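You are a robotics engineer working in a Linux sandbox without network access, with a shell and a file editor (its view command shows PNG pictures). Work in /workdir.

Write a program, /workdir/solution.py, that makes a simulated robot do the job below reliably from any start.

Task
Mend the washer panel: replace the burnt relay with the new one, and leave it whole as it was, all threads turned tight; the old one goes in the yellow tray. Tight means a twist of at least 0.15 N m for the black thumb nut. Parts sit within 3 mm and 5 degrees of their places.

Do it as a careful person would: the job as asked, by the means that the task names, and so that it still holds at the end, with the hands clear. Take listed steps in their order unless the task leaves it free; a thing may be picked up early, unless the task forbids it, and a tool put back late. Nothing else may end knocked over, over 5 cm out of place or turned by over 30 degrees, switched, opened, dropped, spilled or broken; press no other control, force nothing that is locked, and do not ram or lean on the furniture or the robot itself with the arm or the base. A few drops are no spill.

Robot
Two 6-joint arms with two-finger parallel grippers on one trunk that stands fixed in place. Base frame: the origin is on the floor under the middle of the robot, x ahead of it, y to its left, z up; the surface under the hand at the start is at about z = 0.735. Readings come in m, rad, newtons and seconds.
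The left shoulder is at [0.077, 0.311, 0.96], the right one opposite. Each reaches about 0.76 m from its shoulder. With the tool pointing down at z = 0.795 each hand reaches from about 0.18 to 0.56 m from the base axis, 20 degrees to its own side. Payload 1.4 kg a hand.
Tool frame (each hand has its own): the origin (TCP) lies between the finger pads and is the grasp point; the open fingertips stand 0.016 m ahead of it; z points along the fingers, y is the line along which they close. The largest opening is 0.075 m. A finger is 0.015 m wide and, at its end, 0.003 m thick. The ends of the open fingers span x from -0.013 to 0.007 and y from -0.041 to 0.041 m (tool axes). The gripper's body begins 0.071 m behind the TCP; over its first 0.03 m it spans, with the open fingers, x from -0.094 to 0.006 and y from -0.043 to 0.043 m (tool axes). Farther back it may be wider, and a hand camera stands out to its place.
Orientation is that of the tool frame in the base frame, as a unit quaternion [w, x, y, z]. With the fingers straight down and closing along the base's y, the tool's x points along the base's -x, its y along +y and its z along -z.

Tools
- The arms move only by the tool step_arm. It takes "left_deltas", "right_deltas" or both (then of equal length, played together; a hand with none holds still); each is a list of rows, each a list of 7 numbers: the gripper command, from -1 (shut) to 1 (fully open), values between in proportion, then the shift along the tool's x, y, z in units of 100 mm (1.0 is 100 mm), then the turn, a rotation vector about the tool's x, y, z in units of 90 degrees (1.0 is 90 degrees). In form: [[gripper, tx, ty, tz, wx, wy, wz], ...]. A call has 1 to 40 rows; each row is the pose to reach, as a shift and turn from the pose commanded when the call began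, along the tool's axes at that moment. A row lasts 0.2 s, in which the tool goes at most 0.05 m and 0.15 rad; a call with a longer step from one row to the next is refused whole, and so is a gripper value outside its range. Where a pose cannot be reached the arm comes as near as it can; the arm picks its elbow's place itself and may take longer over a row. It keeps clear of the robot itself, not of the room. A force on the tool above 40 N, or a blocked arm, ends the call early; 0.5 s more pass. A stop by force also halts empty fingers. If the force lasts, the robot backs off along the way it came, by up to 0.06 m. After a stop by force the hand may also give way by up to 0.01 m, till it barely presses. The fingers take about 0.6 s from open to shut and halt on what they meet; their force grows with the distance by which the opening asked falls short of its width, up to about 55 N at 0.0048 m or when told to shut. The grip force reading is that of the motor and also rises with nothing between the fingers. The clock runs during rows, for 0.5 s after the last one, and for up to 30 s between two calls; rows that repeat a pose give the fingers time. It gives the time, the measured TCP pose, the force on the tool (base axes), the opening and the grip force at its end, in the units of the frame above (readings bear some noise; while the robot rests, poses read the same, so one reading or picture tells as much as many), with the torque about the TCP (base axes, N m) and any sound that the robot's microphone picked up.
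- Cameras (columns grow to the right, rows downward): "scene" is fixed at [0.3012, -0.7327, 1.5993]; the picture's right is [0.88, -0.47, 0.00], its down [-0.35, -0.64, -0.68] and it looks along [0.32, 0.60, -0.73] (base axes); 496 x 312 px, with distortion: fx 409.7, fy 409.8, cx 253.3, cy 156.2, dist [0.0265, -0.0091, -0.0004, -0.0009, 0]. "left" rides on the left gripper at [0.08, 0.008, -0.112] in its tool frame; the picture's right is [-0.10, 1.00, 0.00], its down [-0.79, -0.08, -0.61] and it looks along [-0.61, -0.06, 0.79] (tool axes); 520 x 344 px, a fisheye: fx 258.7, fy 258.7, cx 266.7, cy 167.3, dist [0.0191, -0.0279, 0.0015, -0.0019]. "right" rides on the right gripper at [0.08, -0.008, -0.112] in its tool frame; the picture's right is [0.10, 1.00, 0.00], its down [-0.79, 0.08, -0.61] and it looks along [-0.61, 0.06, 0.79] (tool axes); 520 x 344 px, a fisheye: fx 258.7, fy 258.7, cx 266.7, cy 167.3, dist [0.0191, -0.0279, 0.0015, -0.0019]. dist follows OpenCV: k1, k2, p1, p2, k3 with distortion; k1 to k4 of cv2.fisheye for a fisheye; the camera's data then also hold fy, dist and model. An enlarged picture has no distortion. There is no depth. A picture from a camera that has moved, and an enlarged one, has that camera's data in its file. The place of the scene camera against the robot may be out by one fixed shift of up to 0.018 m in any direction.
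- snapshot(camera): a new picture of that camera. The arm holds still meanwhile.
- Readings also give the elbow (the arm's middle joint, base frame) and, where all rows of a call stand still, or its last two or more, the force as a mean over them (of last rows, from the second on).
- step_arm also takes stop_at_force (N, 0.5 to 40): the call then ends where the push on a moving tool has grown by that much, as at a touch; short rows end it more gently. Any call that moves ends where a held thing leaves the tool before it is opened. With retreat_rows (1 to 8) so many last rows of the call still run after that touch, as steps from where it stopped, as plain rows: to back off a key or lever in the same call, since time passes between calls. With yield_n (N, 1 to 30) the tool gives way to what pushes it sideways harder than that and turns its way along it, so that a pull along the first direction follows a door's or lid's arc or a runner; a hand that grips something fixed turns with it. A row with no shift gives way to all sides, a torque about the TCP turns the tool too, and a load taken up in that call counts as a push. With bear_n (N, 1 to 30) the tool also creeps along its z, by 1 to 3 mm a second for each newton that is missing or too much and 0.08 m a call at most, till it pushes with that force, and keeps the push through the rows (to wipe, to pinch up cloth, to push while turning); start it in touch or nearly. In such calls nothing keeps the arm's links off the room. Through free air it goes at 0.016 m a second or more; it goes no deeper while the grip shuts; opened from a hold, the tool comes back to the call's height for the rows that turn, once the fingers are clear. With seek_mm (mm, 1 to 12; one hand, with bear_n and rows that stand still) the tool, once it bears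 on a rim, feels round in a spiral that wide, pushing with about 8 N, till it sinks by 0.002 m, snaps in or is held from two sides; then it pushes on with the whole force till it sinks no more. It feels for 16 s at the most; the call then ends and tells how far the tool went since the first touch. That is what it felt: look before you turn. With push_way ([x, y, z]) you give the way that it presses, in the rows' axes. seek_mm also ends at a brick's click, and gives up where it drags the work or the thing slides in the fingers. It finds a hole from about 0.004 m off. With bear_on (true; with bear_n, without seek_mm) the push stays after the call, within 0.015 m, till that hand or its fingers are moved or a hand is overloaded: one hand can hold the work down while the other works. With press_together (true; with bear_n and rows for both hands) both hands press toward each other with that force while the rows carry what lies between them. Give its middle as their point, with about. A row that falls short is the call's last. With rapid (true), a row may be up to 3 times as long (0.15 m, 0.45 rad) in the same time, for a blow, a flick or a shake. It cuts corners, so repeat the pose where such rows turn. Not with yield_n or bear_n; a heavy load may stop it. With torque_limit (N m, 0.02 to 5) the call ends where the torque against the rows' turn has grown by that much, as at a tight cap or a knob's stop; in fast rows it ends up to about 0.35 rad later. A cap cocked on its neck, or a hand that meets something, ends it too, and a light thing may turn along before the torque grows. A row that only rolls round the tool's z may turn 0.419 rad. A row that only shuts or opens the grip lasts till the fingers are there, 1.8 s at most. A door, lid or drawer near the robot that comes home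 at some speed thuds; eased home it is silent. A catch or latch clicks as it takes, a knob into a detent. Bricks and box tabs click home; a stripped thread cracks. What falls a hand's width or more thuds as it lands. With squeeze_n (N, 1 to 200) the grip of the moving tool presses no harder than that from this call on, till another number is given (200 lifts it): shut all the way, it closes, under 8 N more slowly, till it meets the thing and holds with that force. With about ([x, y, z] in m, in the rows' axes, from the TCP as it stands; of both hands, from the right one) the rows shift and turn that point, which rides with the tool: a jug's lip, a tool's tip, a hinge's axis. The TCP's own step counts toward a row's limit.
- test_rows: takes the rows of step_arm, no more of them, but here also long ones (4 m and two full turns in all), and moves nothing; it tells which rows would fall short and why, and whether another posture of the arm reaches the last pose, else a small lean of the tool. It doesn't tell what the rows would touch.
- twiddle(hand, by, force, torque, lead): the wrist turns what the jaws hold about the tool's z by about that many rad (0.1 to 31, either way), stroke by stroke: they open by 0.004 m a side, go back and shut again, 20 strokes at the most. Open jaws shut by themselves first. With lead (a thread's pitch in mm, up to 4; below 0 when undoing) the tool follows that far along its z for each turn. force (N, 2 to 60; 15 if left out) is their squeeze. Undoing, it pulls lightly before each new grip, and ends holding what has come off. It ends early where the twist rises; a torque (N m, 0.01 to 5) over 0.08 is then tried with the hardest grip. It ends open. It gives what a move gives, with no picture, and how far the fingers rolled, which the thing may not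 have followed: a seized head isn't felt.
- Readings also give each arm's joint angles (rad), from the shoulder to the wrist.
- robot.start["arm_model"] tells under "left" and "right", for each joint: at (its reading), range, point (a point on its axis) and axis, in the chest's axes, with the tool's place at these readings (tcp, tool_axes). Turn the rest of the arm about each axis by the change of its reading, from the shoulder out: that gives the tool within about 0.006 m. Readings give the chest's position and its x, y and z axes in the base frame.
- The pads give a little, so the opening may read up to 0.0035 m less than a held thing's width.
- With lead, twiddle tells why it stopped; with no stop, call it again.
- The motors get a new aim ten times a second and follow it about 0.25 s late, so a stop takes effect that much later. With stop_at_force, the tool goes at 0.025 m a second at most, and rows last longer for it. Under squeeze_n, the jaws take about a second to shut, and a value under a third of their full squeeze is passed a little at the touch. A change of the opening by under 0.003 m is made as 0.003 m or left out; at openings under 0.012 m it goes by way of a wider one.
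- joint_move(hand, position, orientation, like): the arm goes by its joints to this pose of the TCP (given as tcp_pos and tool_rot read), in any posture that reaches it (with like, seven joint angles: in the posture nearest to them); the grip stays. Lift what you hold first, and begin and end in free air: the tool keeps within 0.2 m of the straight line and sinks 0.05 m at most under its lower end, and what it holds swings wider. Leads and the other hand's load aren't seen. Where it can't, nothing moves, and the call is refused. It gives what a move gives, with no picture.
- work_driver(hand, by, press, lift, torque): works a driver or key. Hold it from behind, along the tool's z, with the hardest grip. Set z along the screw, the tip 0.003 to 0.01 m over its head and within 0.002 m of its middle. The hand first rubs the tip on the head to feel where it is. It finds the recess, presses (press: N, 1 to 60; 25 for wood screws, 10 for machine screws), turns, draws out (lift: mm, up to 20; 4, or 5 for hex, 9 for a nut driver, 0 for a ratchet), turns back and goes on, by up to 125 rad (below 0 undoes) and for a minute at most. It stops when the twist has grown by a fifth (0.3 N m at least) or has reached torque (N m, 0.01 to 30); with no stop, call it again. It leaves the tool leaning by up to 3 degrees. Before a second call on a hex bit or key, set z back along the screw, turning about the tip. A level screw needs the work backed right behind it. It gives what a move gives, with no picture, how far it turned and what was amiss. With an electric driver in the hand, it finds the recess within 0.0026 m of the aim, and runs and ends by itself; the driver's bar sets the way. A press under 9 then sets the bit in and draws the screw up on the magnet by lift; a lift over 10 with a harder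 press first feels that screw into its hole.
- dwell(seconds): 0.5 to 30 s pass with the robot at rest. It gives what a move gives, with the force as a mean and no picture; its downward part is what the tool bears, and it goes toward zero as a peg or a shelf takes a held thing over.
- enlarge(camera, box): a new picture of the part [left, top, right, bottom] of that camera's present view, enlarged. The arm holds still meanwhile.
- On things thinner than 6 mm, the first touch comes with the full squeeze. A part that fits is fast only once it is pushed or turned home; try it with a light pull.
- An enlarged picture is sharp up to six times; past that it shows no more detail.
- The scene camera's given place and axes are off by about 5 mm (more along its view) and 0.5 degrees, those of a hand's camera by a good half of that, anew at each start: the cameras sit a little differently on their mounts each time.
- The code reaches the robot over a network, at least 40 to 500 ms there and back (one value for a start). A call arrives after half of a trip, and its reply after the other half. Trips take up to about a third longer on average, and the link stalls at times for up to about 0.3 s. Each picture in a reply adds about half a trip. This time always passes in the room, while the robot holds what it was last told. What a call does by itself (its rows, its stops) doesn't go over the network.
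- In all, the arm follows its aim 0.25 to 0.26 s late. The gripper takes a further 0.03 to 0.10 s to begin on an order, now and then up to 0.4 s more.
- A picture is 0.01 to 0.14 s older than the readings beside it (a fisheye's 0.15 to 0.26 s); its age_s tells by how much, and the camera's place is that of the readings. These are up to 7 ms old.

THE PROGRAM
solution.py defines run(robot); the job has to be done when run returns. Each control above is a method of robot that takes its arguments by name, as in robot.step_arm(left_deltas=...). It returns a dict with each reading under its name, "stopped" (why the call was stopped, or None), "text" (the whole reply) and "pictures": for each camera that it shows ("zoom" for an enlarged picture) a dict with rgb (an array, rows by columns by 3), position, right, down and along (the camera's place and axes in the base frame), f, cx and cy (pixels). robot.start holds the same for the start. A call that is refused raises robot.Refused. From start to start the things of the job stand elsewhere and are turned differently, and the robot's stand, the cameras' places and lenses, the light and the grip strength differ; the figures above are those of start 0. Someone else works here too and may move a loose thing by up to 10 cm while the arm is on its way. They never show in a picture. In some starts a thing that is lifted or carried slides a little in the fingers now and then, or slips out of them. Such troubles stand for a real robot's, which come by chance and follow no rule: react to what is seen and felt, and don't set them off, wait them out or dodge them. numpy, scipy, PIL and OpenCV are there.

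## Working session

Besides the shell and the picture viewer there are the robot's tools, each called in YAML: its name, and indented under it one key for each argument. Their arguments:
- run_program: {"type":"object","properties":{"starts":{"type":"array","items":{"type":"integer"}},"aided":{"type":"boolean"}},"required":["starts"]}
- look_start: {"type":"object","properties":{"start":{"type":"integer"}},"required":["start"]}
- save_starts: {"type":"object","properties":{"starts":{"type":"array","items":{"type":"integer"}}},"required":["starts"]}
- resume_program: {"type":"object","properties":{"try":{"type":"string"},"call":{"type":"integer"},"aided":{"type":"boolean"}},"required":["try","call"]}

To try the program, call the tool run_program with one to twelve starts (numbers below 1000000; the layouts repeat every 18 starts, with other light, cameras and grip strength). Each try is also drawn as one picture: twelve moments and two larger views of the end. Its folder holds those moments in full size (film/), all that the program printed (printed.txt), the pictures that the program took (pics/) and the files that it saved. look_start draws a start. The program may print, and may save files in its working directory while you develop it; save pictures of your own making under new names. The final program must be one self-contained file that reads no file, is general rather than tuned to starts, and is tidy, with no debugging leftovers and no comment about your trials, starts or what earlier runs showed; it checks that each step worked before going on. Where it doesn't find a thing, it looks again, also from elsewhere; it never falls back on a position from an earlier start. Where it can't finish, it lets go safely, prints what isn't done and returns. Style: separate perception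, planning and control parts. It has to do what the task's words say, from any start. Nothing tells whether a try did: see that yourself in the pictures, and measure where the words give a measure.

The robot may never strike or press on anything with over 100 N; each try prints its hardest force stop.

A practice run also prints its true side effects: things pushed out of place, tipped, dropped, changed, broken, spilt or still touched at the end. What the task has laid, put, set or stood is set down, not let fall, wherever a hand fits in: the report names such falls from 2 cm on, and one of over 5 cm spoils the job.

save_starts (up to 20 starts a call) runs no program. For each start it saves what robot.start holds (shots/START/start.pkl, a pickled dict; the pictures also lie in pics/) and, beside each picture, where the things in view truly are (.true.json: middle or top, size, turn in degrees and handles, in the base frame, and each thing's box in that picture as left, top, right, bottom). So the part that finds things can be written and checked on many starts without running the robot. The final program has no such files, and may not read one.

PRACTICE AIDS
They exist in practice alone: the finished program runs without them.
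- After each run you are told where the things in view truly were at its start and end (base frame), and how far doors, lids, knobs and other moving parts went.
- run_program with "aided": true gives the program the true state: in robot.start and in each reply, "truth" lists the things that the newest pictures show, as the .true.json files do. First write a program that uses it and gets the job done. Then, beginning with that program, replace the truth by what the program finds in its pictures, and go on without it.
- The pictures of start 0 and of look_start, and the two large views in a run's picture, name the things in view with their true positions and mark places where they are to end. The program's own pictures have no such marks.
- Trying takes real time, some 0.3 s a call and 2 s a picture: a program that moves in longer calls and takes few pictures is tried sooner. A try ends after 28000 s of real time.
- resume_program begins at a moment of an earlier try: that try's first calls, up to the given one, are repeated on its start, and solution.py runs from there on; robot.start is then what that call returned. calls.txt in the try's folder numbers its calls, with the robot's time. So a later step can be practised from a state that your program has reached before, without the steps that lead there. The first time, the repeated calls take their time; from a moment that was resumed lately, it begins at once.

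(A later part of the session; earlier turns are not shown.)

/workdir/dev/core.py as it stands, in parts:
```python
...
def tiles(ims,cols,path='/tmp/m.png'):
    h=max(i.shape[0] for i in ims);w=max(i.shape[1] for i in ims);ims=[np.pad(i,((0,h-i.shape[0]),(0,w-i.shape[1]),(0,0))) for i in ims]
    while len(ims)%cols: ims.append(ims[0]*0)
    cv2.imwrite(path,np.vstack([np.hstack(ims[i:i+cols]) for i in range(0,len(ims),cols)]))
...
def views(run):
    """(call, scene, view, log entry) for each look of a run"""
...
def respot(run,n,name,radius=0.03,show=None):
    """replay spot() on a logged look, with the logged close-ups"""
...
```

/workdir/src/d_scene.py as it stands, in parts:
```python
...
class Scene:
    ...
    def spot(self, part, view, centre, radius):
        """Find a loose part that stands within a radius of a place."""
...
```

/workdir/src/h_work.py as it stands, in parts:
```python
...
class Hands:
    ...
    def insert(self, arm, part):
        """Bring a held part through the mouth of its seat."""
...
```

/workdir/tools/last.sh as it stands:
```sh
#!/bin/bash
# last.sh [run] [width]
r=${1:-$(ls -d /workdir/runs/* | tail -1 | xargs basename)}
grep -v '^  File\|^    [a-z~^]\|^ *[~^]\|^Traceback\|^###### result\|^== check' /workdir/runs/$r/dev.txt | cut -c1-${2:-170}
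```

run_program:
  starts: [108,109,110,111,112,113,114,115,118,119,121,122]

```text
start 108: the program ran to its end; ended at 1316 s after 513 calls; force stops 0; side effects: none; picture: runs/038_start108/film.png
truly, at the start (base frame, m): white fascia middle [0.53, -0.015, 0.768], turned -90.0 degrees; new relay middle [0.541, 0.235, 0.758], turned 57.0 degrees; black thumb nut middle [0.53, 0.107, 0.787], turned -90.0 degrees; black thumb nut middle [0.53, -0.137, 0.787], turned -90.0 degrees; programme knob middle [0.53, -0.081, 0.789], turned -90.0 degrees; scrap top [0.569, -0.229, 0.748], turned 34.0 degrees; control panel housing middle [0.53, -0.015, 0.768], turned -90.0 degrees; panel kit board middle [0.53, -0.015, 0.743], turned -90.0 degrees; blue t-shirt middle [0.576, 0.467, 0.781], its own corners (two of the hem, then the upper outer ends) [[0.619, 0.565, 0.737], [0.6, 0.533, 0.736], [0.536, 0.564, 0.766], [0.55, 0.563, 0.739]], the middle of its top edge [0.555, 0.408, 0.814], 12% lying open; yellow tray middle [0.569, -0.229, 0.755], turned 34.0 degrees
truly, at the end (base frame, m): white fascia middle [0.531, -0.014, 0.768], turned -90.0 degrees; black thumb nut middle [0.532, 0.108, 0.787], turned -109.0 degrees; black thumb nut middle [0.53, -0.136, 0.787], turned -109.0 degrees; programme knob middle [0.53, -0.08, 0.789], turned -90.0 degrees; burnt relay middle [0.572, -0.228, 0.756], turned -91.0 degrees; scrap top [0.569, -0.229, 0.748], turned 33.0 degrees; blue t-shirt middle [0.576, 0.467, 0.781], its own corners (two of the hem, then the upper outer ends) [[0.619, 0.565, 0.737], [0.6, 0.533, 0.736], [0.536, 0.564, 0.766], [0.55, 0.563, 0.739]], the middle of its top edge [0.555, 0.408, 0.814], 12% lying open; yellow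 tray middle [0.569, -0.229, 0.755], turned 33.0 degrees; yellow towel middle [0.559, -0.487, 0.759], its own corners [[0.577, -0.403, 0.738], [0.633, -0.493, 0.74], [0.591, -0.637, 0.748], [0.582, -0.422, 0.775]], 24% lying open; control panel housing middle [0.531, -0.014, 0.768], turned -90.0 degrees; panel kit board middle [0.531, -0.015, 0.743], turned -90.0 degrees
DONE step 14 []

start 109: the program ran to its end; ended at 1230 s after 568 calls; force stops 0; side effects: none; picture: runs/038_start109/film.png
truly, at the start (base frame, m): white fascia middle [0.53, 0.085, 0.768], turned -90.0 degrees; new relay middle [0.477, 0.386, 0.752], turned -54.0 degrees; black thumb nut middle [0.53, 0.207, 0.787], turned -90.0 degrees; black thumb nut middle [0.53, -0.037, 0.787], turned -90.0 degrees; programme knob middle [0.53, 0.019, 0.789], turned -90.0 degrees; scrap top [0.53, -0.17, 0.748], turned -90.0 degrees; yellow tray middle [0.53, -0.17, 0.755], turned -90.0 degrees; control panel housing middle [0.53, 0.085, 0.768], turned -90.0 degrees; panel kit board middle [0.53, 0.085, 0.743], turned -90.0 degrees; blue t-shirt middle [0.576, 0.567, 0.781], its own corners (two of the hem, then the upper outer ends) [[0.619, 0.665, 0.737], [0.6, 0.633, 0.736], [0.536, 0.664, 0.766], [0.55, 0.663, 0.739]], the middle of its top edge [0.555, 0.508, 0.814], 12% lying open
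truly, at the end (base frame, m): white fascia middle [0.531, 0.083, 0.768], turned -90.0 degrees; new relay middle [0.531, 0.166, 0.763], turned -91.0 degrees; black thumb nut middle [0.531, 0.206, 0.787], turned -109.0 degrees; black thumb nut middle [0.529, -0.038, 0.787], turned -51.0 degrees; programme knob middle [0.53, 0.018, 0.789], turned -90.0 degrees; burnt relay middle [0.531, -0.17, 0.756], turned -91.0 degrees; scrap top [0.53, -0.171, 0.748], turned -90.0 degrees; yellow towel middle [0.559, -0.387, 0.759], its own corners [[0.577, -0.303, 0.738], [0.633, -0.393, 0.74], [0.591, -0.537, 0.748], [0.582, -0.322, 0.775]], 24% lying open; yellow tray middle [0.53, -0.171, 0.755], turned -90.0 degrees; control panel housing middle [0.53, 0.084, 0.768], turned -90.0 degrees; panel kit board middle [0.53, 0.083, 0.743], turned -90.0 degrees; blue t-shirt middle [0.576, 0.567, 0.781], its own corners (two of the hem, then the upper outer ends) [[0.619, 0.665, 0.737], [0.6, 0.633, 0.736], [0.536, 0.664, 0.766], [0.55, 0.663, 0.739]], the middle of its top edge [0.555, 0.508, 0.814], 12% lying open; insulating tape middle [0.65, -0.64, 0.969], turned 0.0 degrees
DONE step 14 []

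start 110: the program ran to its end; ended at 1407 s after 548 calls; force stops 0; side effects: none; picture: runs/038_start110/film.png
truly, at the start (base frame, m): white fascia middle [0.48, -0.065, 0.768], turned -90.0 degrees; new relay middle [0.441, 0.206, 0.752], turned 112.0 degrees; black thumb nut middle [0.48, 0.057, 0.787], turned -90.0 degrees; black thumb nut middle [0.48, -0.187, 0.787], turned -90.0 degrees; programme knob middle [0.48, -0.131, 0.789], turned -90.0 degrees; scrap top [0.464, -0.276, 0.748], turned 70.0 degrees; yellow tray middle [0.464, -0.276, 0.755], turned 70.0 degrees; control panel housing middle [0.48, -0.065, 0.768], turned -90.0 degrees; panel kit board middle [0.48, -0.065, 0.743], turned -90.0 degrees; blue t-shirt middle [0.526, 0.417, 0.781], its own corners (two of the hem, then the upper outer ends) [[0.569, 0.515, 0.737], [0.55, 0.483, 0.736], [0.486, 0.514, 0.766], [0.5, 0.513, 0.739]], the middle of its top edge [0.505, 0.358, 0.814], 12% lying open; yellow towel middle [0.509, -0.537, 0.759], its own corners [[0.527, -0.453, 0.738], [0.583, -0.543, 0.74], [0.541, -0.687, 0.748], [0.532, -0.472, 0.775]], 24% lying open
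truly, at the end (base frame, m): white fascia middle [0.483, -0.066, 0.768], turned -90.0 degrees; new relay middle [0.482, 0.017, 0.763], turned -90.0 degrees; black thumb nut middle [0.482, 0.057, 0.787], turned -110.0 degrees; black thumb nut middle [0.481, -0.187, 0.787], turned -109.0 degrees; programme knob middle [0.482, -0.131, 0.789], turned -90.0 degrees; burnt relay middle [0.468, -0.275, 0.756], turned -90.0 degrees; scrap top [0.466, -0.276, 0.748], turned 70.0 degrees; yellow tray middle [0.466, -0.276, 0.755], turned 70.0 degrees; blue t-shirt middle [0.526, 0.417, 0.781], its own corners (two of the hem, then the upper outer ends) [[0.569, 0.515, 0.737], [0.55, 0.483, 0.736], [0.486, 0.514, 0.766], [0.5, 0.513, 0.739]], the middle of its top edge [0.505, 0.358, 0.814], 12% lying open; yellow towel middle [0.509, -0.537, 0.759], its own corners [[0.527, -0.453, 0.738], [0.583, -0.543, 0.74], [0.541, -0.687, 0.748], [0.532, -0.472, 0.775]], 24% lying open; control panel housing middle [0.482, -0.065, 0.768], turned -90.0 degrees; panel kit board middle [0.482, -0.065, 0.743], turned -90.0 degrees
DONE step 14 []

start 111: the program ran to its end; ended at 1178 s after 539 calls; force stops 0; side effects: none; picture: runs/038_start111/film.png
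truly, at the start (base frame, m): white fascia middle [0.53, -0.015, 0.768], turned -90.0 degrees; new relay middle [0.437, 0.226, 0.743], turned 67.0 degrees; black thumb nut middle [0.53, 0.107, 0.787], turned -90.0 degrees; black thumb nut middle [0.53, -0.137, 0.787], turned -90.0 degrees; programme knob middle [0.53, -0.081, 0.789], turned -90.0 degrees; scrap top [0.559, -0.227, 0.748], turned 121.0 degrees; control panel housing middle [0.53, -0.015, 0.768], turned -90.0 degrees; panel kit board middle [0.53, -0.015, 0.743], turned -90.0 degrees; yellow tray middle [0.559, -0.227, 0.755], turned 121.0 degrees
truly, at the end (base frame, m): white fascia middle [0.531, -0.015, 0.768], turned -90.0 degrees; new relay middle [0.531, 0.066, 0.763], turned -90.0 degrees; black thumb nut middle [0.531, 0.106, 0.787], turned -108.0 degrees; black thumb nut middle [0.53, -0.138, 0.787], turned -105.0 degrees; programme knob middle [0.53, -0.082, 0.789], turned -90.0 degrees; burnt relay middle [0.563, -0.226, 0.756], turned -90.0 degrees; scrap top [0.559, -0.227, 0.748], turned 120.0 degrees; yellow tray middle [0.559, -0.227, 0.755], turned 120.0 degrees; blue t-shirt middle [0.576, 0.467, 0.781], its own corners (two of the hem, then the upper outer ends) [[0.619, 0.565, 0.737], [0.6, 0.533, 0.736], [0.536, 0.564, 0.766], [0.55, 0.563, 0.739]], the middle of its top edge [0.555, 0.408, 0.814], 12% lying open; yellow towel middle [0.559, -0.487, 0.759], its own corners [[0.577, -0.403, 0.738], [0.633, -0.493, 0.74], [0.591, -0.637, 0.748], [0.582, -0.422, 0.775]], 24% lying open; control panel housing middle [0.531, -0.016, 0.768], turned -90.0 degrees; panel kit board middle [0.531, -0.015, 0.743], turned -90.0 degrees
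DONE step 14 []

start 112: the program ran to its end; ended at 1169 s after 498 calls; force stops 0; side effects: none; picture: runs/038_start112/film.png
truly, at the start (base frame, m): white fascia middle [0.48, 0.085, 0.768], turned -90.0 degrees; new relay middle [0.404, 0.365, 0.752], turned -145.0 degrees; black thumb nut middle [0.48, 0.207, 0.787], turned -90.0 degrees; black thumb nut middle [0.48, -0.037, 0.787], turned -90.0 degrees; programme knob middle [0.48, 0.019, 0.789], turned -90.0 degrees; scrap top [0.48, -0.17, 0.748], turned -90.0 degrees; control panel housing middle [0.48, 0.085, 0.768], turned -90.0 degrees; panel kit board middle [0.48, 0.085, 0.743], turned -90.0 degrees; yellow tray middle [0.48, -0.17, 0.755], turned -90.0 degrees; blue t-shirt middle [0.526, 0.567, 0.781], its own corners (two of the hem, then the upper outer ends) [[0.569, 0.665, 0.737], [0.55, 0.633, 0.736], [0.486, 0.664, 0.766], [0.5, 0.663, 0.739]], the middle of its top edge [0.505, 0.508, 0.814], 12% lying open
truly, at the end (base frame, m): white fascia middle [0.482, 0.085, 0.768], turned -90.0 degrees; new relay middle [0.482, 0.168, 0.763], turned -90.0 degrees; black thumb nut middle [0.482, 0.208, 0.787], turned -95.0 degrees; black thumb nut middle [0.481, -0.036, 0.787], turned -109.0 degrees; programme knob middle [0.481, 0.02, 0.789], turned -90.0 degrees; burnt relay middle [0.482, -0.166, 0.756], turned -90.0 degrees; scrap top [0.481, -0.17, 0.748], turned -90.0 degrees; yellow towel middle [0.509, -0.387, 0.759], its own corners [[0.527, -0.303, 0.738], [0.583, -0.393, 0.74], [0.541, -0.537, 0.748], [0.532, -0.322, 0.775]], 24% lying open; yellow tray middle [0.481, -0.17, 0.755], turned -90.0 degrees; blue t-shirt middle [0.526, 0.567, 0.781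], its own corners (two of the hem, then the upper outer ends) [[0.569, 0.665, 0.737], [0.55, 0.633, 0.736], [0.486, 0.664, 0.766], [0.5, 0.663, 0.739]], the middle of its top edge [0.505, 0.508, 0.814], 12% lying open; control panel housing middle [0.481, 0.086, 0.768], turned -90.0 degrees; panel kit board middle [0.481, 0.085, 0.743], turned -90.0 degrees; insulating tape middle [0.6, -0.64, 0.969], turned 0.0 degrees
DONE step 14 []

start 113: the program ran to its end; ended at 1446 s after 598 calls; force stops 0; side effects: none; picture: runs/038_start113/film.png
truly, at the start (base frame, m): white fascia middle [0.53, -0.065, 0.768], turned -90.0 degrees; new relay middle [0.484, 0.254, 0.752], turned -125.0 degrees; black thumb nut middle [0.53, 0.057, 0.787], turned -90.0 degrees; black thumb nut middle [0.53, -0.187, 0.787], turned -90.0 degrees; programme knob middle [0.53, -0.131, 0.789], turned -90.0 degrees; scrap top [0.53, -0.32, 0.748], turned -90.0 degrees; yellow tray middle [0.53, -0.32, 0.755], turned -90.0 degrees; control panel housing middle [0.53, -0.065, 0.768], turned -90.0 degrees; panel kit board middle [0.53, -0.065, 0.743], turned -90.0 degrees; blue t-shirt middle [0.576, 0.417, 0.781], its own corners (two of the hem, then the upper outer ends) [[0.619, 0.515, 0.737], [0.6, 0.483, 0.736], [0.536, 0.514, 0.766], [0.55, 0.513, 0.739]], the middle of its top edge [0.555, 0.358, 0.814], 12% lying open; yellow towel middle [0.559, -0.537, 0.759], its own corners [[0.577, -0.453, 0.738], [0.633, -0.543, 0.74], [0.591, -0.687, 0.748], [0.582, -0.472, 0.775]], 24% lying open
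truly, at the end (base frame, m): white fascia middle [0.531, -0.066, 0.768], turned -90.0 degrees; new relay middle [0.531, 0.017, 0.763], turned -90.0 degrees; black thumb nut middle [0.531, 0.057, 0.787], turned -62.0 degrees; black thumb nut middle [0.53, -0.187, 0.787], turned -121.0 degrees; programme knob middle [0.53, -0.131, 0.789], turned -90.0 degrees; burnt relay middle [0.531, -0.321, 0.756], turned -90.0 degrees; scrap top [0.531, -0.32, 0.748], turned -90.0 degrees; yellow tray middle [0.531, -0.32, 0.755], turned -90.0 degrees; blue t-shirt middle [0.576, 0.417, 0.781], its own corners (two of the hem, then the upper outer ends) [[0.619, 0.515, 0.737], [0.6, 0.483, 0.736], [0.536, 0.514, 0.766], [0.55, 0.513, 0.739]], the middle of its top edge [0.555, 0.358, 0.814], 12% lying open; yellow towel middle [0.559, -0.537, 0.759], its own corners [[0.577, -0.453, 0.738], [0.633, -0.543, 0.74], [0.591, -0.687, 0.748], [0.582, -0.472, 0.775]], 24% lying open; control panel housing middle [0.531, -0.065, 0.768], turned -90.0 degrees; panel kit board middle [0.53, -0.066, 0.743], turned -90.0 degrees
DONE step 14 ['no room for a second hand on the panel']

start 114: the program ran to its end; ended at 1277 s after 512 calls; force stops 0; side effects: none; picture: runs/038_start114/film.png
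truly, at the start (base frame, m): white fascia middle [0.48, -0.065, 0.768], turned -90.0 degrees; new relay middle [0.495, 0.252, 0.752], turned 178.0 degrees; black thumb nut middle [0.48, 0.057, 0.787], turned -90.0 degrees; black thumb nut middle [0.48, -0.187, 0.787], turned -90.0 degrees; programme knob middle [0.48, -0.131, 0.789], turned -90.0 degrees; scrap top [0.48, -0.32, 0.748], turned -90.0 degrees; control panel housing middle [0.48, -0.065, 0.768], turned -90.0 degrees; panel kit board middle [0.48, -0.065, 0.743], turned -90.0 degrees; yellow tray middle [0.48, -0.32, 0.755], turned -90.0 degrees
truly, at the end (base frame, m): white fascia middle [0.482, -0.065, 0.768], turned -90.0 degrees; black thumb nut middle [0.482, 0.057, 0.787], turned -104.0 degrees; black thumb nut middle [0.48, -0.187, 0.787], turned -102.0 degrees; programme knob middle [0.481, -0.131, 0.789], turned -90.0 degrees; burnt relay middle [0.482, -0.32, 0.756], turned -90.0 degrees; scrap top [0.481, -0.32, 0.748], turned -90.0 degrees; yellow tray middle [0.481, -0.32, 0.755], turned -90.0 degrees; blue t-shirt middle [0.526, 0.417, 0.781], its own corners (two of the hem, then the upper outer ends) [[0.569, 0.515, 0.737], [0.55, 0.483, 0.736], [0.486, 0.514, 0.766], [0.5, 0.513, 0.739]], the middle of its top edge [0.505, 0.358, 0.814], 12% lying open; yellow towel middle [0.509, -0.537, 0.759], its own corners [[0.527, -0.453, 0.738], [0.583, -0.543, 0.74], [0.541, -0.687, 0.748], [0.532, -0.472, 0.775]], 24% lying open; control panel housing middle [0.481, -0.065, 0.768], turned -90.0 degrees; panel kit board middle [0.481, -0.065, 0.743], turned -90.0 degrees
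DONE step 14 []

start 115: the program ran to its end; ended at 1238 s after 544 calls; force stops 0; side effects: none; picture: runs/038_start115/film.png
truly, at the start (base frame, m): white fascia middle [0.48, -0.065, 0.768], turned -90.0 degrees; new relay middle [0.512, 0.205, 0.752], turned 0.0 degrees; black thumb nut middle [0.48, 0.057, 0.787], turned -90.0 degrees; black thumb nut middle [0.48, -0.187, 0.787], turned -90.0 degrees; programme knob middle [0.48, -0.131, 0.789], turned -90.0 degrees; scrap top [0.48, -0.32, 0.748], turned -90.0 degrees; blue t-shirt middle [0.526, 0.417, 0.781], its own corners (two of the hem, then the upper outer ends) [[0.569, 0.515, 0.737], [0.55, 0.483, 0.736], [0.486, 0.514, 0.766], [0.5, 0.513, 0.739]], the middle of its top edge [0.505, 0.358, 0.814], 12% lying open; control panel housing middle [0.48, -0.065, 0.768], turned -90.0 degrees; yellow tray middle [0.48, -0.32, 0.755], turned -90.0 degrees; panel kit board middle [0.48, -0.065, 0.743], turned -90.0 degrees
truly, at the end (base frame, m): white fascia middle [0.482, -0.065, 0.768], turned -90.0 degrees; black thumb nut middle [0.482, 0.057, 0.787], turned -99.0 degrees; black thumb nut middle [0.481, -0.187, 0.787], turned -107.0 degrees; programme knob middle [0.481, -0.131, 0.789], turned -90.0 degrees; burnt relay middle [0.482, -0.32, 0.756], turned -90.0 degrees; scrap top [0.481, -0.32, 0.748], turned -90.0 degrees; yellow tray middle [0.481, -0.32, 0.755], turned -90.0 degrees; blue t-shirt middle [0.526, 0.417, 0.781], its own corners (two of the hem, then the upper outer ends) [[0.569, 0.515, 0.737], [0.55, 0.483, 0.736], [0.486, 0.514, 0.766], [0.5, 0.513, 0.739]], the middle of its top edge [0.505, 0.358, 0.814], 12% lying open; yellow towel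 middle [0.509, -0.537, 0.759], its own corners [[0.527, -0.453, 0.738], [0.583, -0.543, 0.74], [0.541, -0.687, 0.748], [0.532, -0.472, 0.775]], 24% lying open; control panel housing middle [0.481, -0.065, 0.768], turned -90.0 degrees; panel kit board middle [0.481, -0.065, 0.743], turned -90.0 degrees; control panel leaflet middle [0.764, -0.296, 0.868], turned -80.0 degrees
DONE step 14 []

start 118: the program ran to its end; ended at 1382 s after 563 calls; force stops 0; side effects: none; picture: runs/038_start118/film.png
truly, at the start (base frame, m): white fascia middle [0.53, 0.085, 0.768], turned -90.0 degrees; new relay middle [0.48, 0.356, 0.752], turned 45.0 degrees; black thumb nut middle [0.53, 0.207, 0.787], turned -90.0 degrees; black thumb nut middle [0.53, -0.037, 0.787], turned -90.0 degrees; programme knob middle [0.53, 0.019, 0.789], turned -90.0 degrees; scrap top [0.526, -0.127, 0.748], turned -71.0 degrees; yellow tray middle [0.526, -0.127, 0.755], turned -71.0 degrees; control panel housing middle [0.53, 0.085, 0.768], turned -90.0 degrees; panel kit board middle [0.53, 0.085, 0.743], turned -90.0 degrees; blue t-shirt middle [0.576, 0.567, 0.781], its own corners (two of the hem, then the upper outer ends) [[0.619, 0.665, 0.737], [0.6, 0.633, 0.736], [0.536, 0.664, 0.766], [0.55, 0.663, 0.739]], the middle of its top edge [0.555, 0.508, 0.814], 12% lying open
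truly, at the end (base frame, m): white fascia middle [0.531, 0.082, 0.768], turned -90.0 degrees; black thumb nut middle [0.531, 0.205, 0.787], turned -109.0 degrees; black thumb nut middle [0.53, -0.039, 0.787], turned -63.0 degrees; programme knob middle [0.53, 0.017, 0.789], turned -90.0 degrees; burnt relay middle [0.523, -0.128, 0.756], turned -91.0 degrees; scrap top [0.526, -0.129, 0.748], turned -71.0 degrees; yellow towel middle [0.559, -0.387, 0.759], its own corners [[0.577, -0.303, 0.738], [0.633, -0.393, 0.74], [0.591, -0.537, 0.748], [0.582, -0.322, 0.775]], 24% lying open; yellow tray middle [0.526, -0.129, 0.755], turned -71.0 degrees; control panel housing middle [0.53, 0.083, 0.768], turned -90.0 degrees; panel kit board middle [0.53, 0.083, 0.743], turned -90.0 degrees; blue t-shirt middle [0.576, 0.567, 0.781], its own corners (two of the hem, then the upper outer ends) [[0.619, 0.665, 0.737], [0.6, 0.633, 0.736], [0.536, 0.664, 0.766], [0.55, 0.663, 0.739]], the middle of its top edge [0.555, 0.508, 0.814], 12% lying open
DONE step 14 []

start 119: the program ran to its end; ended at 1016 s after 575 calls; force stops 0; side effects: none; picture: runs/038_start119/film.png
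truly, at the start (base frame, m): white fascia middle [0.53, -0.015, 0.768], turned -90.0 degrees; new relay middle [0.432, 0.278, 0.743], turned -107.0 degrees; black thumb nut middle [0.53, 0.107, 0.787], turned -90.0 degrees; black thumb nut middle [0.53, -0.137, 0.787], turned -90.0 degrees; programme knob middle [0.53, -0.081, 0.789], turned -90.0 degrees; scrap top [0.546, -0.233, 0.748], turned -74.0 degrees; yellow tray middle [0.546, -0.233, 0.755], turned -74.0 degrees; control panel housing middle [0.53, -0.015, 0.768], turned -90.0 degrees; panel kit board middle [0.53, -0.015, 0.743], turned -90.0 degrees; blue t-shirt middle [0.576, 0.467, 0.781], its own corners (two of the hem, then the upper outer ends) [[0.619, 0.565, 0.737], [0.6, 0.533, 0.736], [0.536, 0.564, 0.766], [0.55, 0.563, 0.739]], the middle of its top edge [0.555, 0.408, 0.814], 12% lying open
truly, at the end (base frame, m): amber splash hood middle [0.404, 0.07, 0.746], turned -90.0 degrees; white fascia middle [0.323, -0.016, 0.747], turned -90.0 degrees; new relay middle [0.406, 0.195, 0.743], turned 90.0 degrees; black thumb nut middle [0.402, 0.139, 0.742], turned -108.0 degrees; black thumb nut middle [0.402, -0.166, 0.742], turned -91.0 degrees; programme knob middle [0.402, -0.076, 0.744], turned -90.0 degrees; burnt relay middle [0.549, -0.233, 0.756], turned -91.0 degrees; scrap top [0.547, -0.233, 0.748], turned -74.0 degrees; control panel housing middle [0.531, -0.016, 0.768], turned -90.0 degrees; panel kit board middle [0.531, -0.015, 0.743], turned -90.0 degrees; yellow tray middle [0.547, -0.233, 0.755], turned -74.0 degrees; yellow towel middle [0.559, -0.487, 0.759], its own corners [[0.577, -0.403, 0.738], [0.633, -0.493, 0.74], [0.591, -0.637, 0.748], [0.582, -0.422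, 0.775]], 24% lying open; blue t-shirt middle [0.576, 0.467, 0.781], its own corners (two of the hem, then the upper outer ends) [[0.619, 0.565, 0.737], [0.6, 0.533, 0.736], [0.536, 0.564, 0.766], [0.55, 0.563, 0.739]], the middle of its top edge [0.555, 0.408, 0.814], 12% lying open
FAILED step 8 ['the new relay could not be approached', 'the new relay could not be approached', 'the new relay could not be approached', 'the new relay could not be approached']

start 121: the program ran to its end; ended at 1221 s after 525 calls; force stops 0; side effects: none; picture: runs/038_start121/film.png
truly, at the start (base frame, m): white fascia middle [0.53, -0.015, 0.768], turned -90.0 degrees; new relay middle [0.481, 0.233, 0.752], turned -97.0 degrees; black thumb nut middle [0.53, 0.107, 0.787], turned -90.0 degrees; black thumb nut middle [0.53, -0.137, 0.787], turned -90.0 degrees; programme knob middle [0.53, -0.081, 0.789], turned -90.0 degrees; scrap top [0.528, -0.221, 0.748], turned 10.0 degrees; yellow tray middle [0.528, -0.221, 0.755], turned 10.0 degrees; control panel housing middle [0.53, -0.015, 0.768], turned -90.0 degrees; blue t-shirt middle [0.576, 0.467, 0.781], its own corners (two of the hem, then the upper outer ends) [[0.619, 0.565, 0.737], [0.6, 0.533, 0.736], [0.536, 0.564, 0.766], [0.55, 0.563, 0.739]], the middle of its top edge [0.555, 0.408, 0.814], 12% lying open; panel kit board middle [0.53, -0.015, 0.743], turned -90.0 degrees
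truly, at the end (base frame, m): white fascia middle [0.531, -0.015, 0.768], turned -90.0 degrees; black thumb nut middle [0.531, 0.107, 0.787], turned -91.0 degrees; black thumb nut middle [0.53, -0.137, 0.787], turned -99.0 degrees; programme knob middle [0.53, -0.081, 0.789], turned -90.0 degrees; burnt relay middle [0.531, -0.22, 0.756], turned -90.0 degrees; scrap top [0.529, -0.221, 0.748], turned 10.0 degrees; yellow tray middle [0.529, -0.221, 0.755], turned 10.0 degrees; blue t-shirt middle [0.576, 0.467, 0.781], its own corners (two of the hem, then the upper outer ends) [[0.619, 0.565, 0.737], [0.6, 0.533, 0.736], [0.536, 0.564, 0.766], [0.55, 0.563, 0.739]], the middle of its top edge [0.555, 0.408, 0.814], 12% lying open; yellow towel middle [0.559, -0.487, 0.759], its own corners [[0.577, -0.403, 0.738], [0.633, -0.493, 0.74], [0.591, -0.637, 0.748], [0.582, -0.422, 0.775]], 24% lying open; control panel housing middle [0.531, -0.015, 0.768], turned -90.0 degrees; panel kit board middle [0.531, -0.015, 0.743], turned -90.0 degrees
DONE step 14 []

start 122: the program ran to its end; ended at 1195 s after 487 calls; force stops 0; side effects: none; picture: runs/038_start122/film.png
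truly, at the start (base frame, m): white fascia middle [0.48, 0.035, 0.768], turned -90.0 degrees; new relay middle [0.503, 0.323, 0.752], turned -29.0 degrees; black thumb nut middle [0.48, 0.157, 0.787], turned -90.0 degrees; black thumb nut middle [0.48, -0.087, 0.787], turned -90.0 degrees; programme knob middle [0.48, -0.031, 0.789], turned -90.0 degrees; scrap top [0.455, -0.177, 0.748], turned 126.0 degrees; control panel housing middle [0.48, 0.035, 0.768], turned -90.0 degrees; panel kit board middle [0.48, 0.035, 0.743], turned -90.0 degrees; yellow towel middle [0.509, -0.437, 0.759], its own corners [[0.527, -0.353, 0.738], [0.583, -0.443, 0.74], [0.541, -0.587, 0.748], [0.532, -0.372, 0.775]], 24% lying open; yellow tray middle [0.455, -0.177, 0.755], turned 126.0 degrees; insulating tape middle [0.6, -0.69, 0.969], turned 0.0 degrees
truly, at the end (base frame, m): white fascia middle [0.482, 0.036, 0.768], turned -90.0 degrees; new relay middle [0.481, 0.117, 0.763], turned -90.0 degrees; black thumb nut middle [0.482, 0.157, 0.787], turned -97.0 degrees; black thumb nut middle [0.48, -0.087, 0.787], turned -105.0 degrees; programme knob middle [0.481, -0.031, 0.789], turned -90.0 degrees; burnt relay middle [0.454, -0.176, 0.756], turned -91.0 degrees; scrap top [0.456, -0.177, 0.748], turned 126.0 degrees; yellow tray middle [0.456, -0.177, 0.755], turned 126.0 degrees; yellow towel middle [0.509, -0.437, 0.759], its own corners [[0.527, -0.353, 0.738], [0.583, -0.443, 0.74], [0.541, -0.587, 0.748], [0.532, -0.372, 0.775]], 24% lying open; blue t-shirt middle [0.526, 0.517, 0.781], its own corners (two of the hem, then the upper outer ends) [[0.569, 0.615, 0.737], [0.55, 0.583, 0.736], [0.486, 0.614, 0.766], [0.5, 0.613, 0.739]], the middle of its top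 edge [0.505, 0.458, 0.814], 12% lying open; control panel housing middle [0.481, 0.035, 0.768], turned -90.0 degrees; panel kit board middle [0.481, 0.035, 0.743], turned -90.0 degrees
DONE step 14 []
```

```bash
cd /workdir; bash tools/last.sh 038_start119 160 | sed -n '/###### 8/,$p' | head -40; echo; for s in 109 113 118; do echo == $s; bash tools/last.sh 038_start$s 150 | sed -n '/###### 11/,/###### 13/p' | grep -v "look\|refit"; done
```

```text
###### 8 plug the new relay in
  [258] look l n=158 s=0.94 [-0.1 -0.4 -0.5 -6.7  0.6  2.7] 
     spot new relay True (array([-102.1,  294.6,    0.8]), 162) true None
  [262] look l n=136 s=0.97 [ 1.3 -1.8 -0.4 -7.9 -0.7 -4.4] 
     spot new relay False  true None
  [269] look l n=215 s=0.94 [-0.4  0.6  0.2 -0.8 -4.   4.1] 
     spot new relay False  true None
  [276] look l n=134 s=0.94 [ 0.2  0.4  0.  -2.1 -3.8  3.8] 
     spot new relay True (array([-100.9,  293.5,    0. ]), 163) true None
  [280] look l n=143 s=0.97 [ 0.7 -0.8  0.3 -6.3 -1.4 -1.5] 
     spot new relay False  true None
  [287] look l n=220 s=0.94 [-0.5  0.6  0.  -0.8 -2.7  3.9] 
     spot new relay True (array([-101.5,  293.8,   -0.1]), -16) true None
  [294] look l n=114 s=0.92 [-0.3 -0.1 -0.1 -1.2 -0.4  0.5] 
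     spot new relay True (array([-101.3,  294. ,    0.3]), 162) true None
  [298] look l n=136 s=0.98 [ 0.3 -0.8  0.2 -4.9 -0.5 -2.3] 
     spot new relay True (array([-102. ,  292.7,    0.9]), 162) true None
     trim True 2 [-1.7 -0.1 -0.6] -> [-1.2 -0.2 -0.7] [ 3.  5. -4.]
 [306] close new relay True o 0.016 [-100.9  292.3    0.9] None
 [312] let_go new relay  o 0.0319 [-125.2  210.2    0. ] None
  [315] look l n=196 s=0.98 [-0.4  0.8 -0.  -0.7 -2.5  2.9] 
     spot new relay True (array([-124.6,  209.8,   -0.4]), -180) true None
  [319] look l n=223 s=0.91 [-0.3  1.2  0.8  3.1 -2.5  3.3] 
     spot new relay False  true None
  [326] look l n=226 s=0.96 [-0.7  0.3  0.1  0.6 -2.3  0.2] 
     spot new relay True (array([-124.5,  209.6,   -0.1]), -1) true None
  [331] look l n=148 s=0.97 [ 0.   0.1 -0.1 -0.8 -0.8  1.4] 
     spot new relay True (array([-125.3,  209.7,    0.4]), -180) true None
  [335] look l n=223 s=0.90 [-0.   0.9  0.6  3.  -2.   2.5] 
     spot new relay False  true None
  [342] look l n=224 s=0.98 [-0.6 -0.3  0.3 -1.  -2.5 -1.7] 
     spot new relay False  true None
  [349] look l n=57 s=0.95 LOST 
     spot new relay True (array([-126.5,  208.6,   -0.1]), 179) true None
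  [353] look l n=229 s=0.88 [ 0.2  0.5  0.8  1.6 -2.8  2. ] 
     spot new relay False  true None
  [360] look l n=221 s=0.97 [-0.6  0.2  0.2 -0.1 -2.1  1.1] 
     spot new relay True (array([-124.5,  209.6,   -0.1]), -2) true None
  [367] look l n=134 s=0.96 [-0.2 -1.  -0.4 -0.2  0.6 -3.8] 
     spot new relay True (array([-125.3,  210. ,    0.4]), -180) true None

== 109
###### 11 do the left nut up
     spot left nut False  true None
     spot left nut False  true None
     spot left nut False  true None
     spot left nut True (array([-107.7,   53.1,    0. ]), 0) true None
     spot left nut True (array([-107.7,   53.2,    0.3]), 0) true None
     trim True 2 [ 0.3 -1.5 -0.3] -> [ 0.2 -0.2 -0.5] [14. -0. -4.]
 [393] close left nut True o 0.0239 [-107.6   53.3    0.3] None
     trim False 4 [-0.6 -0.6 -0.9] -> [ 0.7 -0.9 -1.1] [4. 8. 0.]
     trim False 4 [ 0.7 -0.9 -1.1] -> [ 0.2  0.  -1.3] [11.  8.  1.]
 [411] lower left nut True o 0.0239 [  0.8 122.4  52.1] None
 [417] let_go left nut  o 0.0398 [  0.6 122.   51. ] None
     trim True 1 [-0.9  0.8 -0.9] -> [ 0.9 -0.4 -1. ] [-0. -2. -0.]
 [440] spin left nut  o 0.0416 [  0.1 122.   51. ] None
 [456] tighten left nut True o 0.0421 [  0.1 122.   51. ] None
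     offset left nut [-0.2 -0.1  1.9  8.9 -8.1  0. ] s=0.82 None
###### 12 do the right nut up
     spot right nut True (array([-122.2, -149.9,    0.4]), 0) true None
 [468] close right nut True o 0.0239 [-122.  -150.1    0.4] None
 [477] lower right nut True o 0.0239 [  -1.7 -121.7   53.6] None
 [483] let_go right nut  o 0.0398 [  -0.4 -121.5   51. ] None
     trim True 3 [-1.5  1.1 -1.4] -> [-0.4  0.7 -0.9] [-5.  4. -0.]
 [510] spin right nut  o 0.0424 [  -0.6 -121.2   51. ] None
 [526] tighten right nut True o 0.0421 [  -0.6 -121.2   51. ] None
     offset right nut [ 0.  -0.4  1.1 21.4 10.1  0.1] s=0.28 None
###### 13 push the knob on
== 113
###### 11 do the left nut up
     spot left nut True (array([-124.8,  148. ,    0.4]), 0) true None
     trim True 2 [ 2.1 -2.2  2. ] -> [-0.6 -0.6  0.8] [0. 2. 1.]
 [409] close left nut True o 0.0233 [-124.4  148.7    0.4] None
 [419] lower left nut True o 0.0233 [ -0.1 122.1  52.3] None
 [425] let_go left nut  o 0.0395 [  0.  120.6  51. ] None
 [453] spin left nut  o 0.042 [  0.2 121.6  51. ] None
 [469] tighten left nut True o 0.0422 [  0.2 121.6  51. ] None
     offset left nut [ -0.1  -0.1   1.3   7.9 -13.    0. ] s=0.77 None
###### 12 do the right nut up
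     spot right nut False  true None
     spot right nut False  true None
     spot right nut True (array([-221.9, -141.9,   -0. ]), 0) true None
     spot right nut True (array([-222.3, -141.3,    0.9]), 0) true None
     trim True 1 [1.3 0.2 1.5] -> [1.  0.2 1.4] [ 0. -3.  1.]
 [502] close right nut True o 0.0239 [-222.4 -141.2    0.9] None
     trim False 4 [-0.3  0.3 -2.1] -> [-2.2 -0.2 -2.2] [-3. 12. -2.]
     trim True 2 [-2.2 -0.2 -2.2] -> [ 0.1  0.4 -1. ] [-1.  2. -2.]
 [518] lower right nut True o 0.0239 [  -1.5 -121.8   53.1] None
 [524] let_go right nut  o 0.0399 [  -0.2 -122.1   51. ] None
     trim True 2 [-1.2  0.6 -1.6] -> [-0.8  0.4 -1.5] [-1.  1.  3.]
 [547] spin right nut  o 0.0416 [  -0.2 -121.4   51. ] None
 [557] tighten right nut True o 0.0418 [  -0.2 -121.4   51. ] None
     offset right nut [-0.1 -0.5  1.3 16.5  4.5  0. ] s=0.51 None
###### 13 push the knob on
== 118
###### 11 do the left nut up
     spot left nut True (array([-127.5,  149.8,    0.4]), 0) true None
 [390] close left nut True o 0.0234 [-127.7  149.1    0.4] None
     trim True 1 [ 1.2 -0.  -0.5] -> [ 0.3 -0.1 -0.6] [ 1.  9. -1.]
 [401] lower left nut True o 0.0234 [  0.1 123.1  52.1] None
 [407] let_go left nut  o 0.0394 [  0.5 121.6  51. ] None
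     trim True 2 [-2.6 -0.  -1.1] -> [-0.2 -0.  -1.1] [ 3.  0. -3.]
 [430] spin left nut  o 0.0418 [ -0. 122.  51.] None
 [446] tighten left nut True o 0.0421 [ -0. 122.  51.] None
     offset left nut [-0.2 -0.2  1.4  9.3 -4.   0. ] s=0.86 None
###### 12 do the right nut up
     spot right nut True (array([-128.3, -153.2,    0.7]), 0) true None
 [457] close right nut True o 0.0234 [-128.6 -152.7    0.7] None
     trim True 2 [ 1.4 -0.3  0. ] -> [-0.2 -0.4 -0.5] [ 3.  7. -1.]
 [469] lower right nut True o 0.0234 [  -1.1 -122.2   52.5] None
 [475] let_go right nut  o 0.0394 [  -0.2 -121.8   51. ] None
     trim True 3 [-0.8  0.7 -1.9] -> [-0.4  0.6  1.2] [ 1. -0.  3.]
 [502] spin right nut  o 0.0416 [  -0.3 -121.3   51. ] None
 [518] tighten right nut True o 0.0418 [  -0.3 -121.3   51. ] None
     offset right nut [-0.  -0.5  1.1 19.4 -2.2 -0. ] s=0.36 None
###### 13 push the knob on
```

View /workdir/runs/038_start109/film.png

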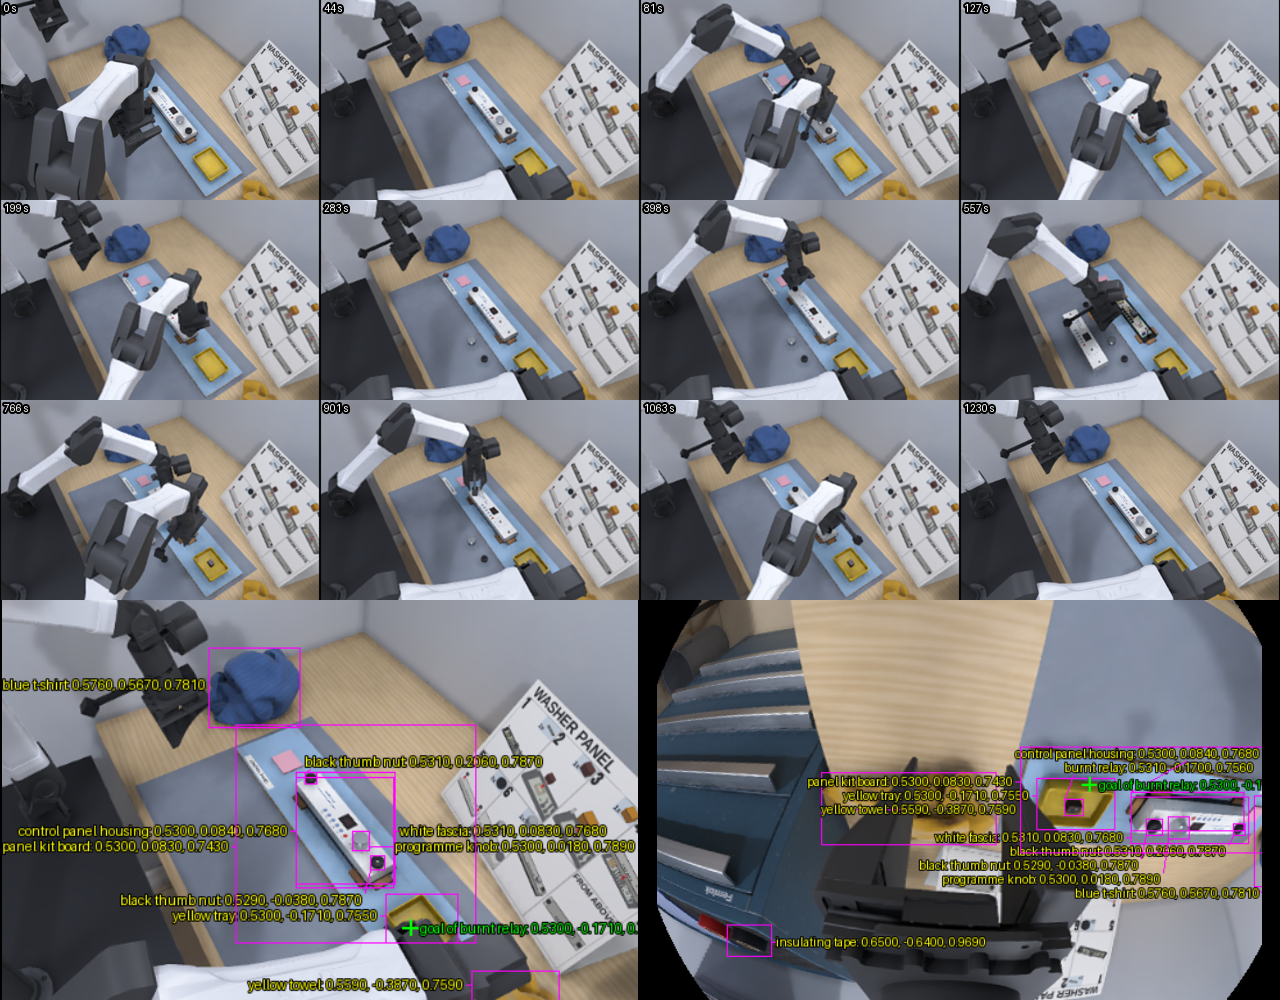

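```bash
cd /workdir; python3 - <<'P'
import sys;sys.path.insert(0,'/workdir/dev')
from core import *
V=views('038_start119');ims=[]
for n in (262,319,342):
    r=respot(V,n,'new relay');ims+=(r+[r[0]*0]*3)[:4]
tiles(ims,4)
P
for r in runs/038_start*; do echo $r $(grep -c "spot.*False" $r/dev.txt) $(grep "spot.*False" $r/dev.txt | awk '{print $2 $3}' | sort | uniq -c | tr '\n' ' '); done
```

```text
262 new relay cand [-103.5  289.6    0. ] 147 closeup -> [-101.8  293.4    0.3] 162 136 0.56 True [1.13 1.17 1.28]
262 new relay cand [-129.9  337.6    0. ] 92 closeup -> [-118.1  344.5    0. ] 82 1 0.01 True [1.13 1.17 1.28]
262 new relay cand [-141.9  337.6    0. ] 87 closeup -> [-127.8  350.4    0. ] 7 0 0.0 True [1.13 1.17 1.28]
319 new relay cand [-124.8  213.2    0. ] 165 closeup -> [-124.6  210.1   -0. ] -180 142 0.59 True [1.39 1.44 1.56]
319 new relay cand [-92.4 167.6   0. ] 95 closeup -> [-90.4 174.7  -0. ] 173 9 0.09 False [1.39 1.44 1.56]
319 new relay cand [-128.4  171.2    0. ] -180 closeup -> [-129.   156.4   -0.1] -115 43 0.22 True [1.39 1.44 1.56]
342 new relay cand [-129.1  211.9    0. ] -100 closeup -> [-124.7  209.6   -0. ] -180 78 0.5 True [1.17 1.21 1.31]
342 new relay cand [-90.7 246.7   0. ] 150 wide -> [-75.9 250.5   0. ] -171 5 0.28 False [1.17 1.21 1.31]
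342 new relay cand [-89.5 172.3   0. ] -150 wide -> [-80.5 178.1   8. ] 171 5 0.31 False [1.17 1.21 1.31]
runs/038_start108 0
runs/038_start109 3 3 leftnut
runs/038_start110 0
runs/038_start111 0
runs/038_start112 0
runs/038_start113 2 2 rightnut
runs/038_start114 0
runs/038_start115 1 1 leftnut
runs/038_start118 0
runs/038_start119 22 22 newrelay
runs/038_start121 0
runs/038_start122 0
```

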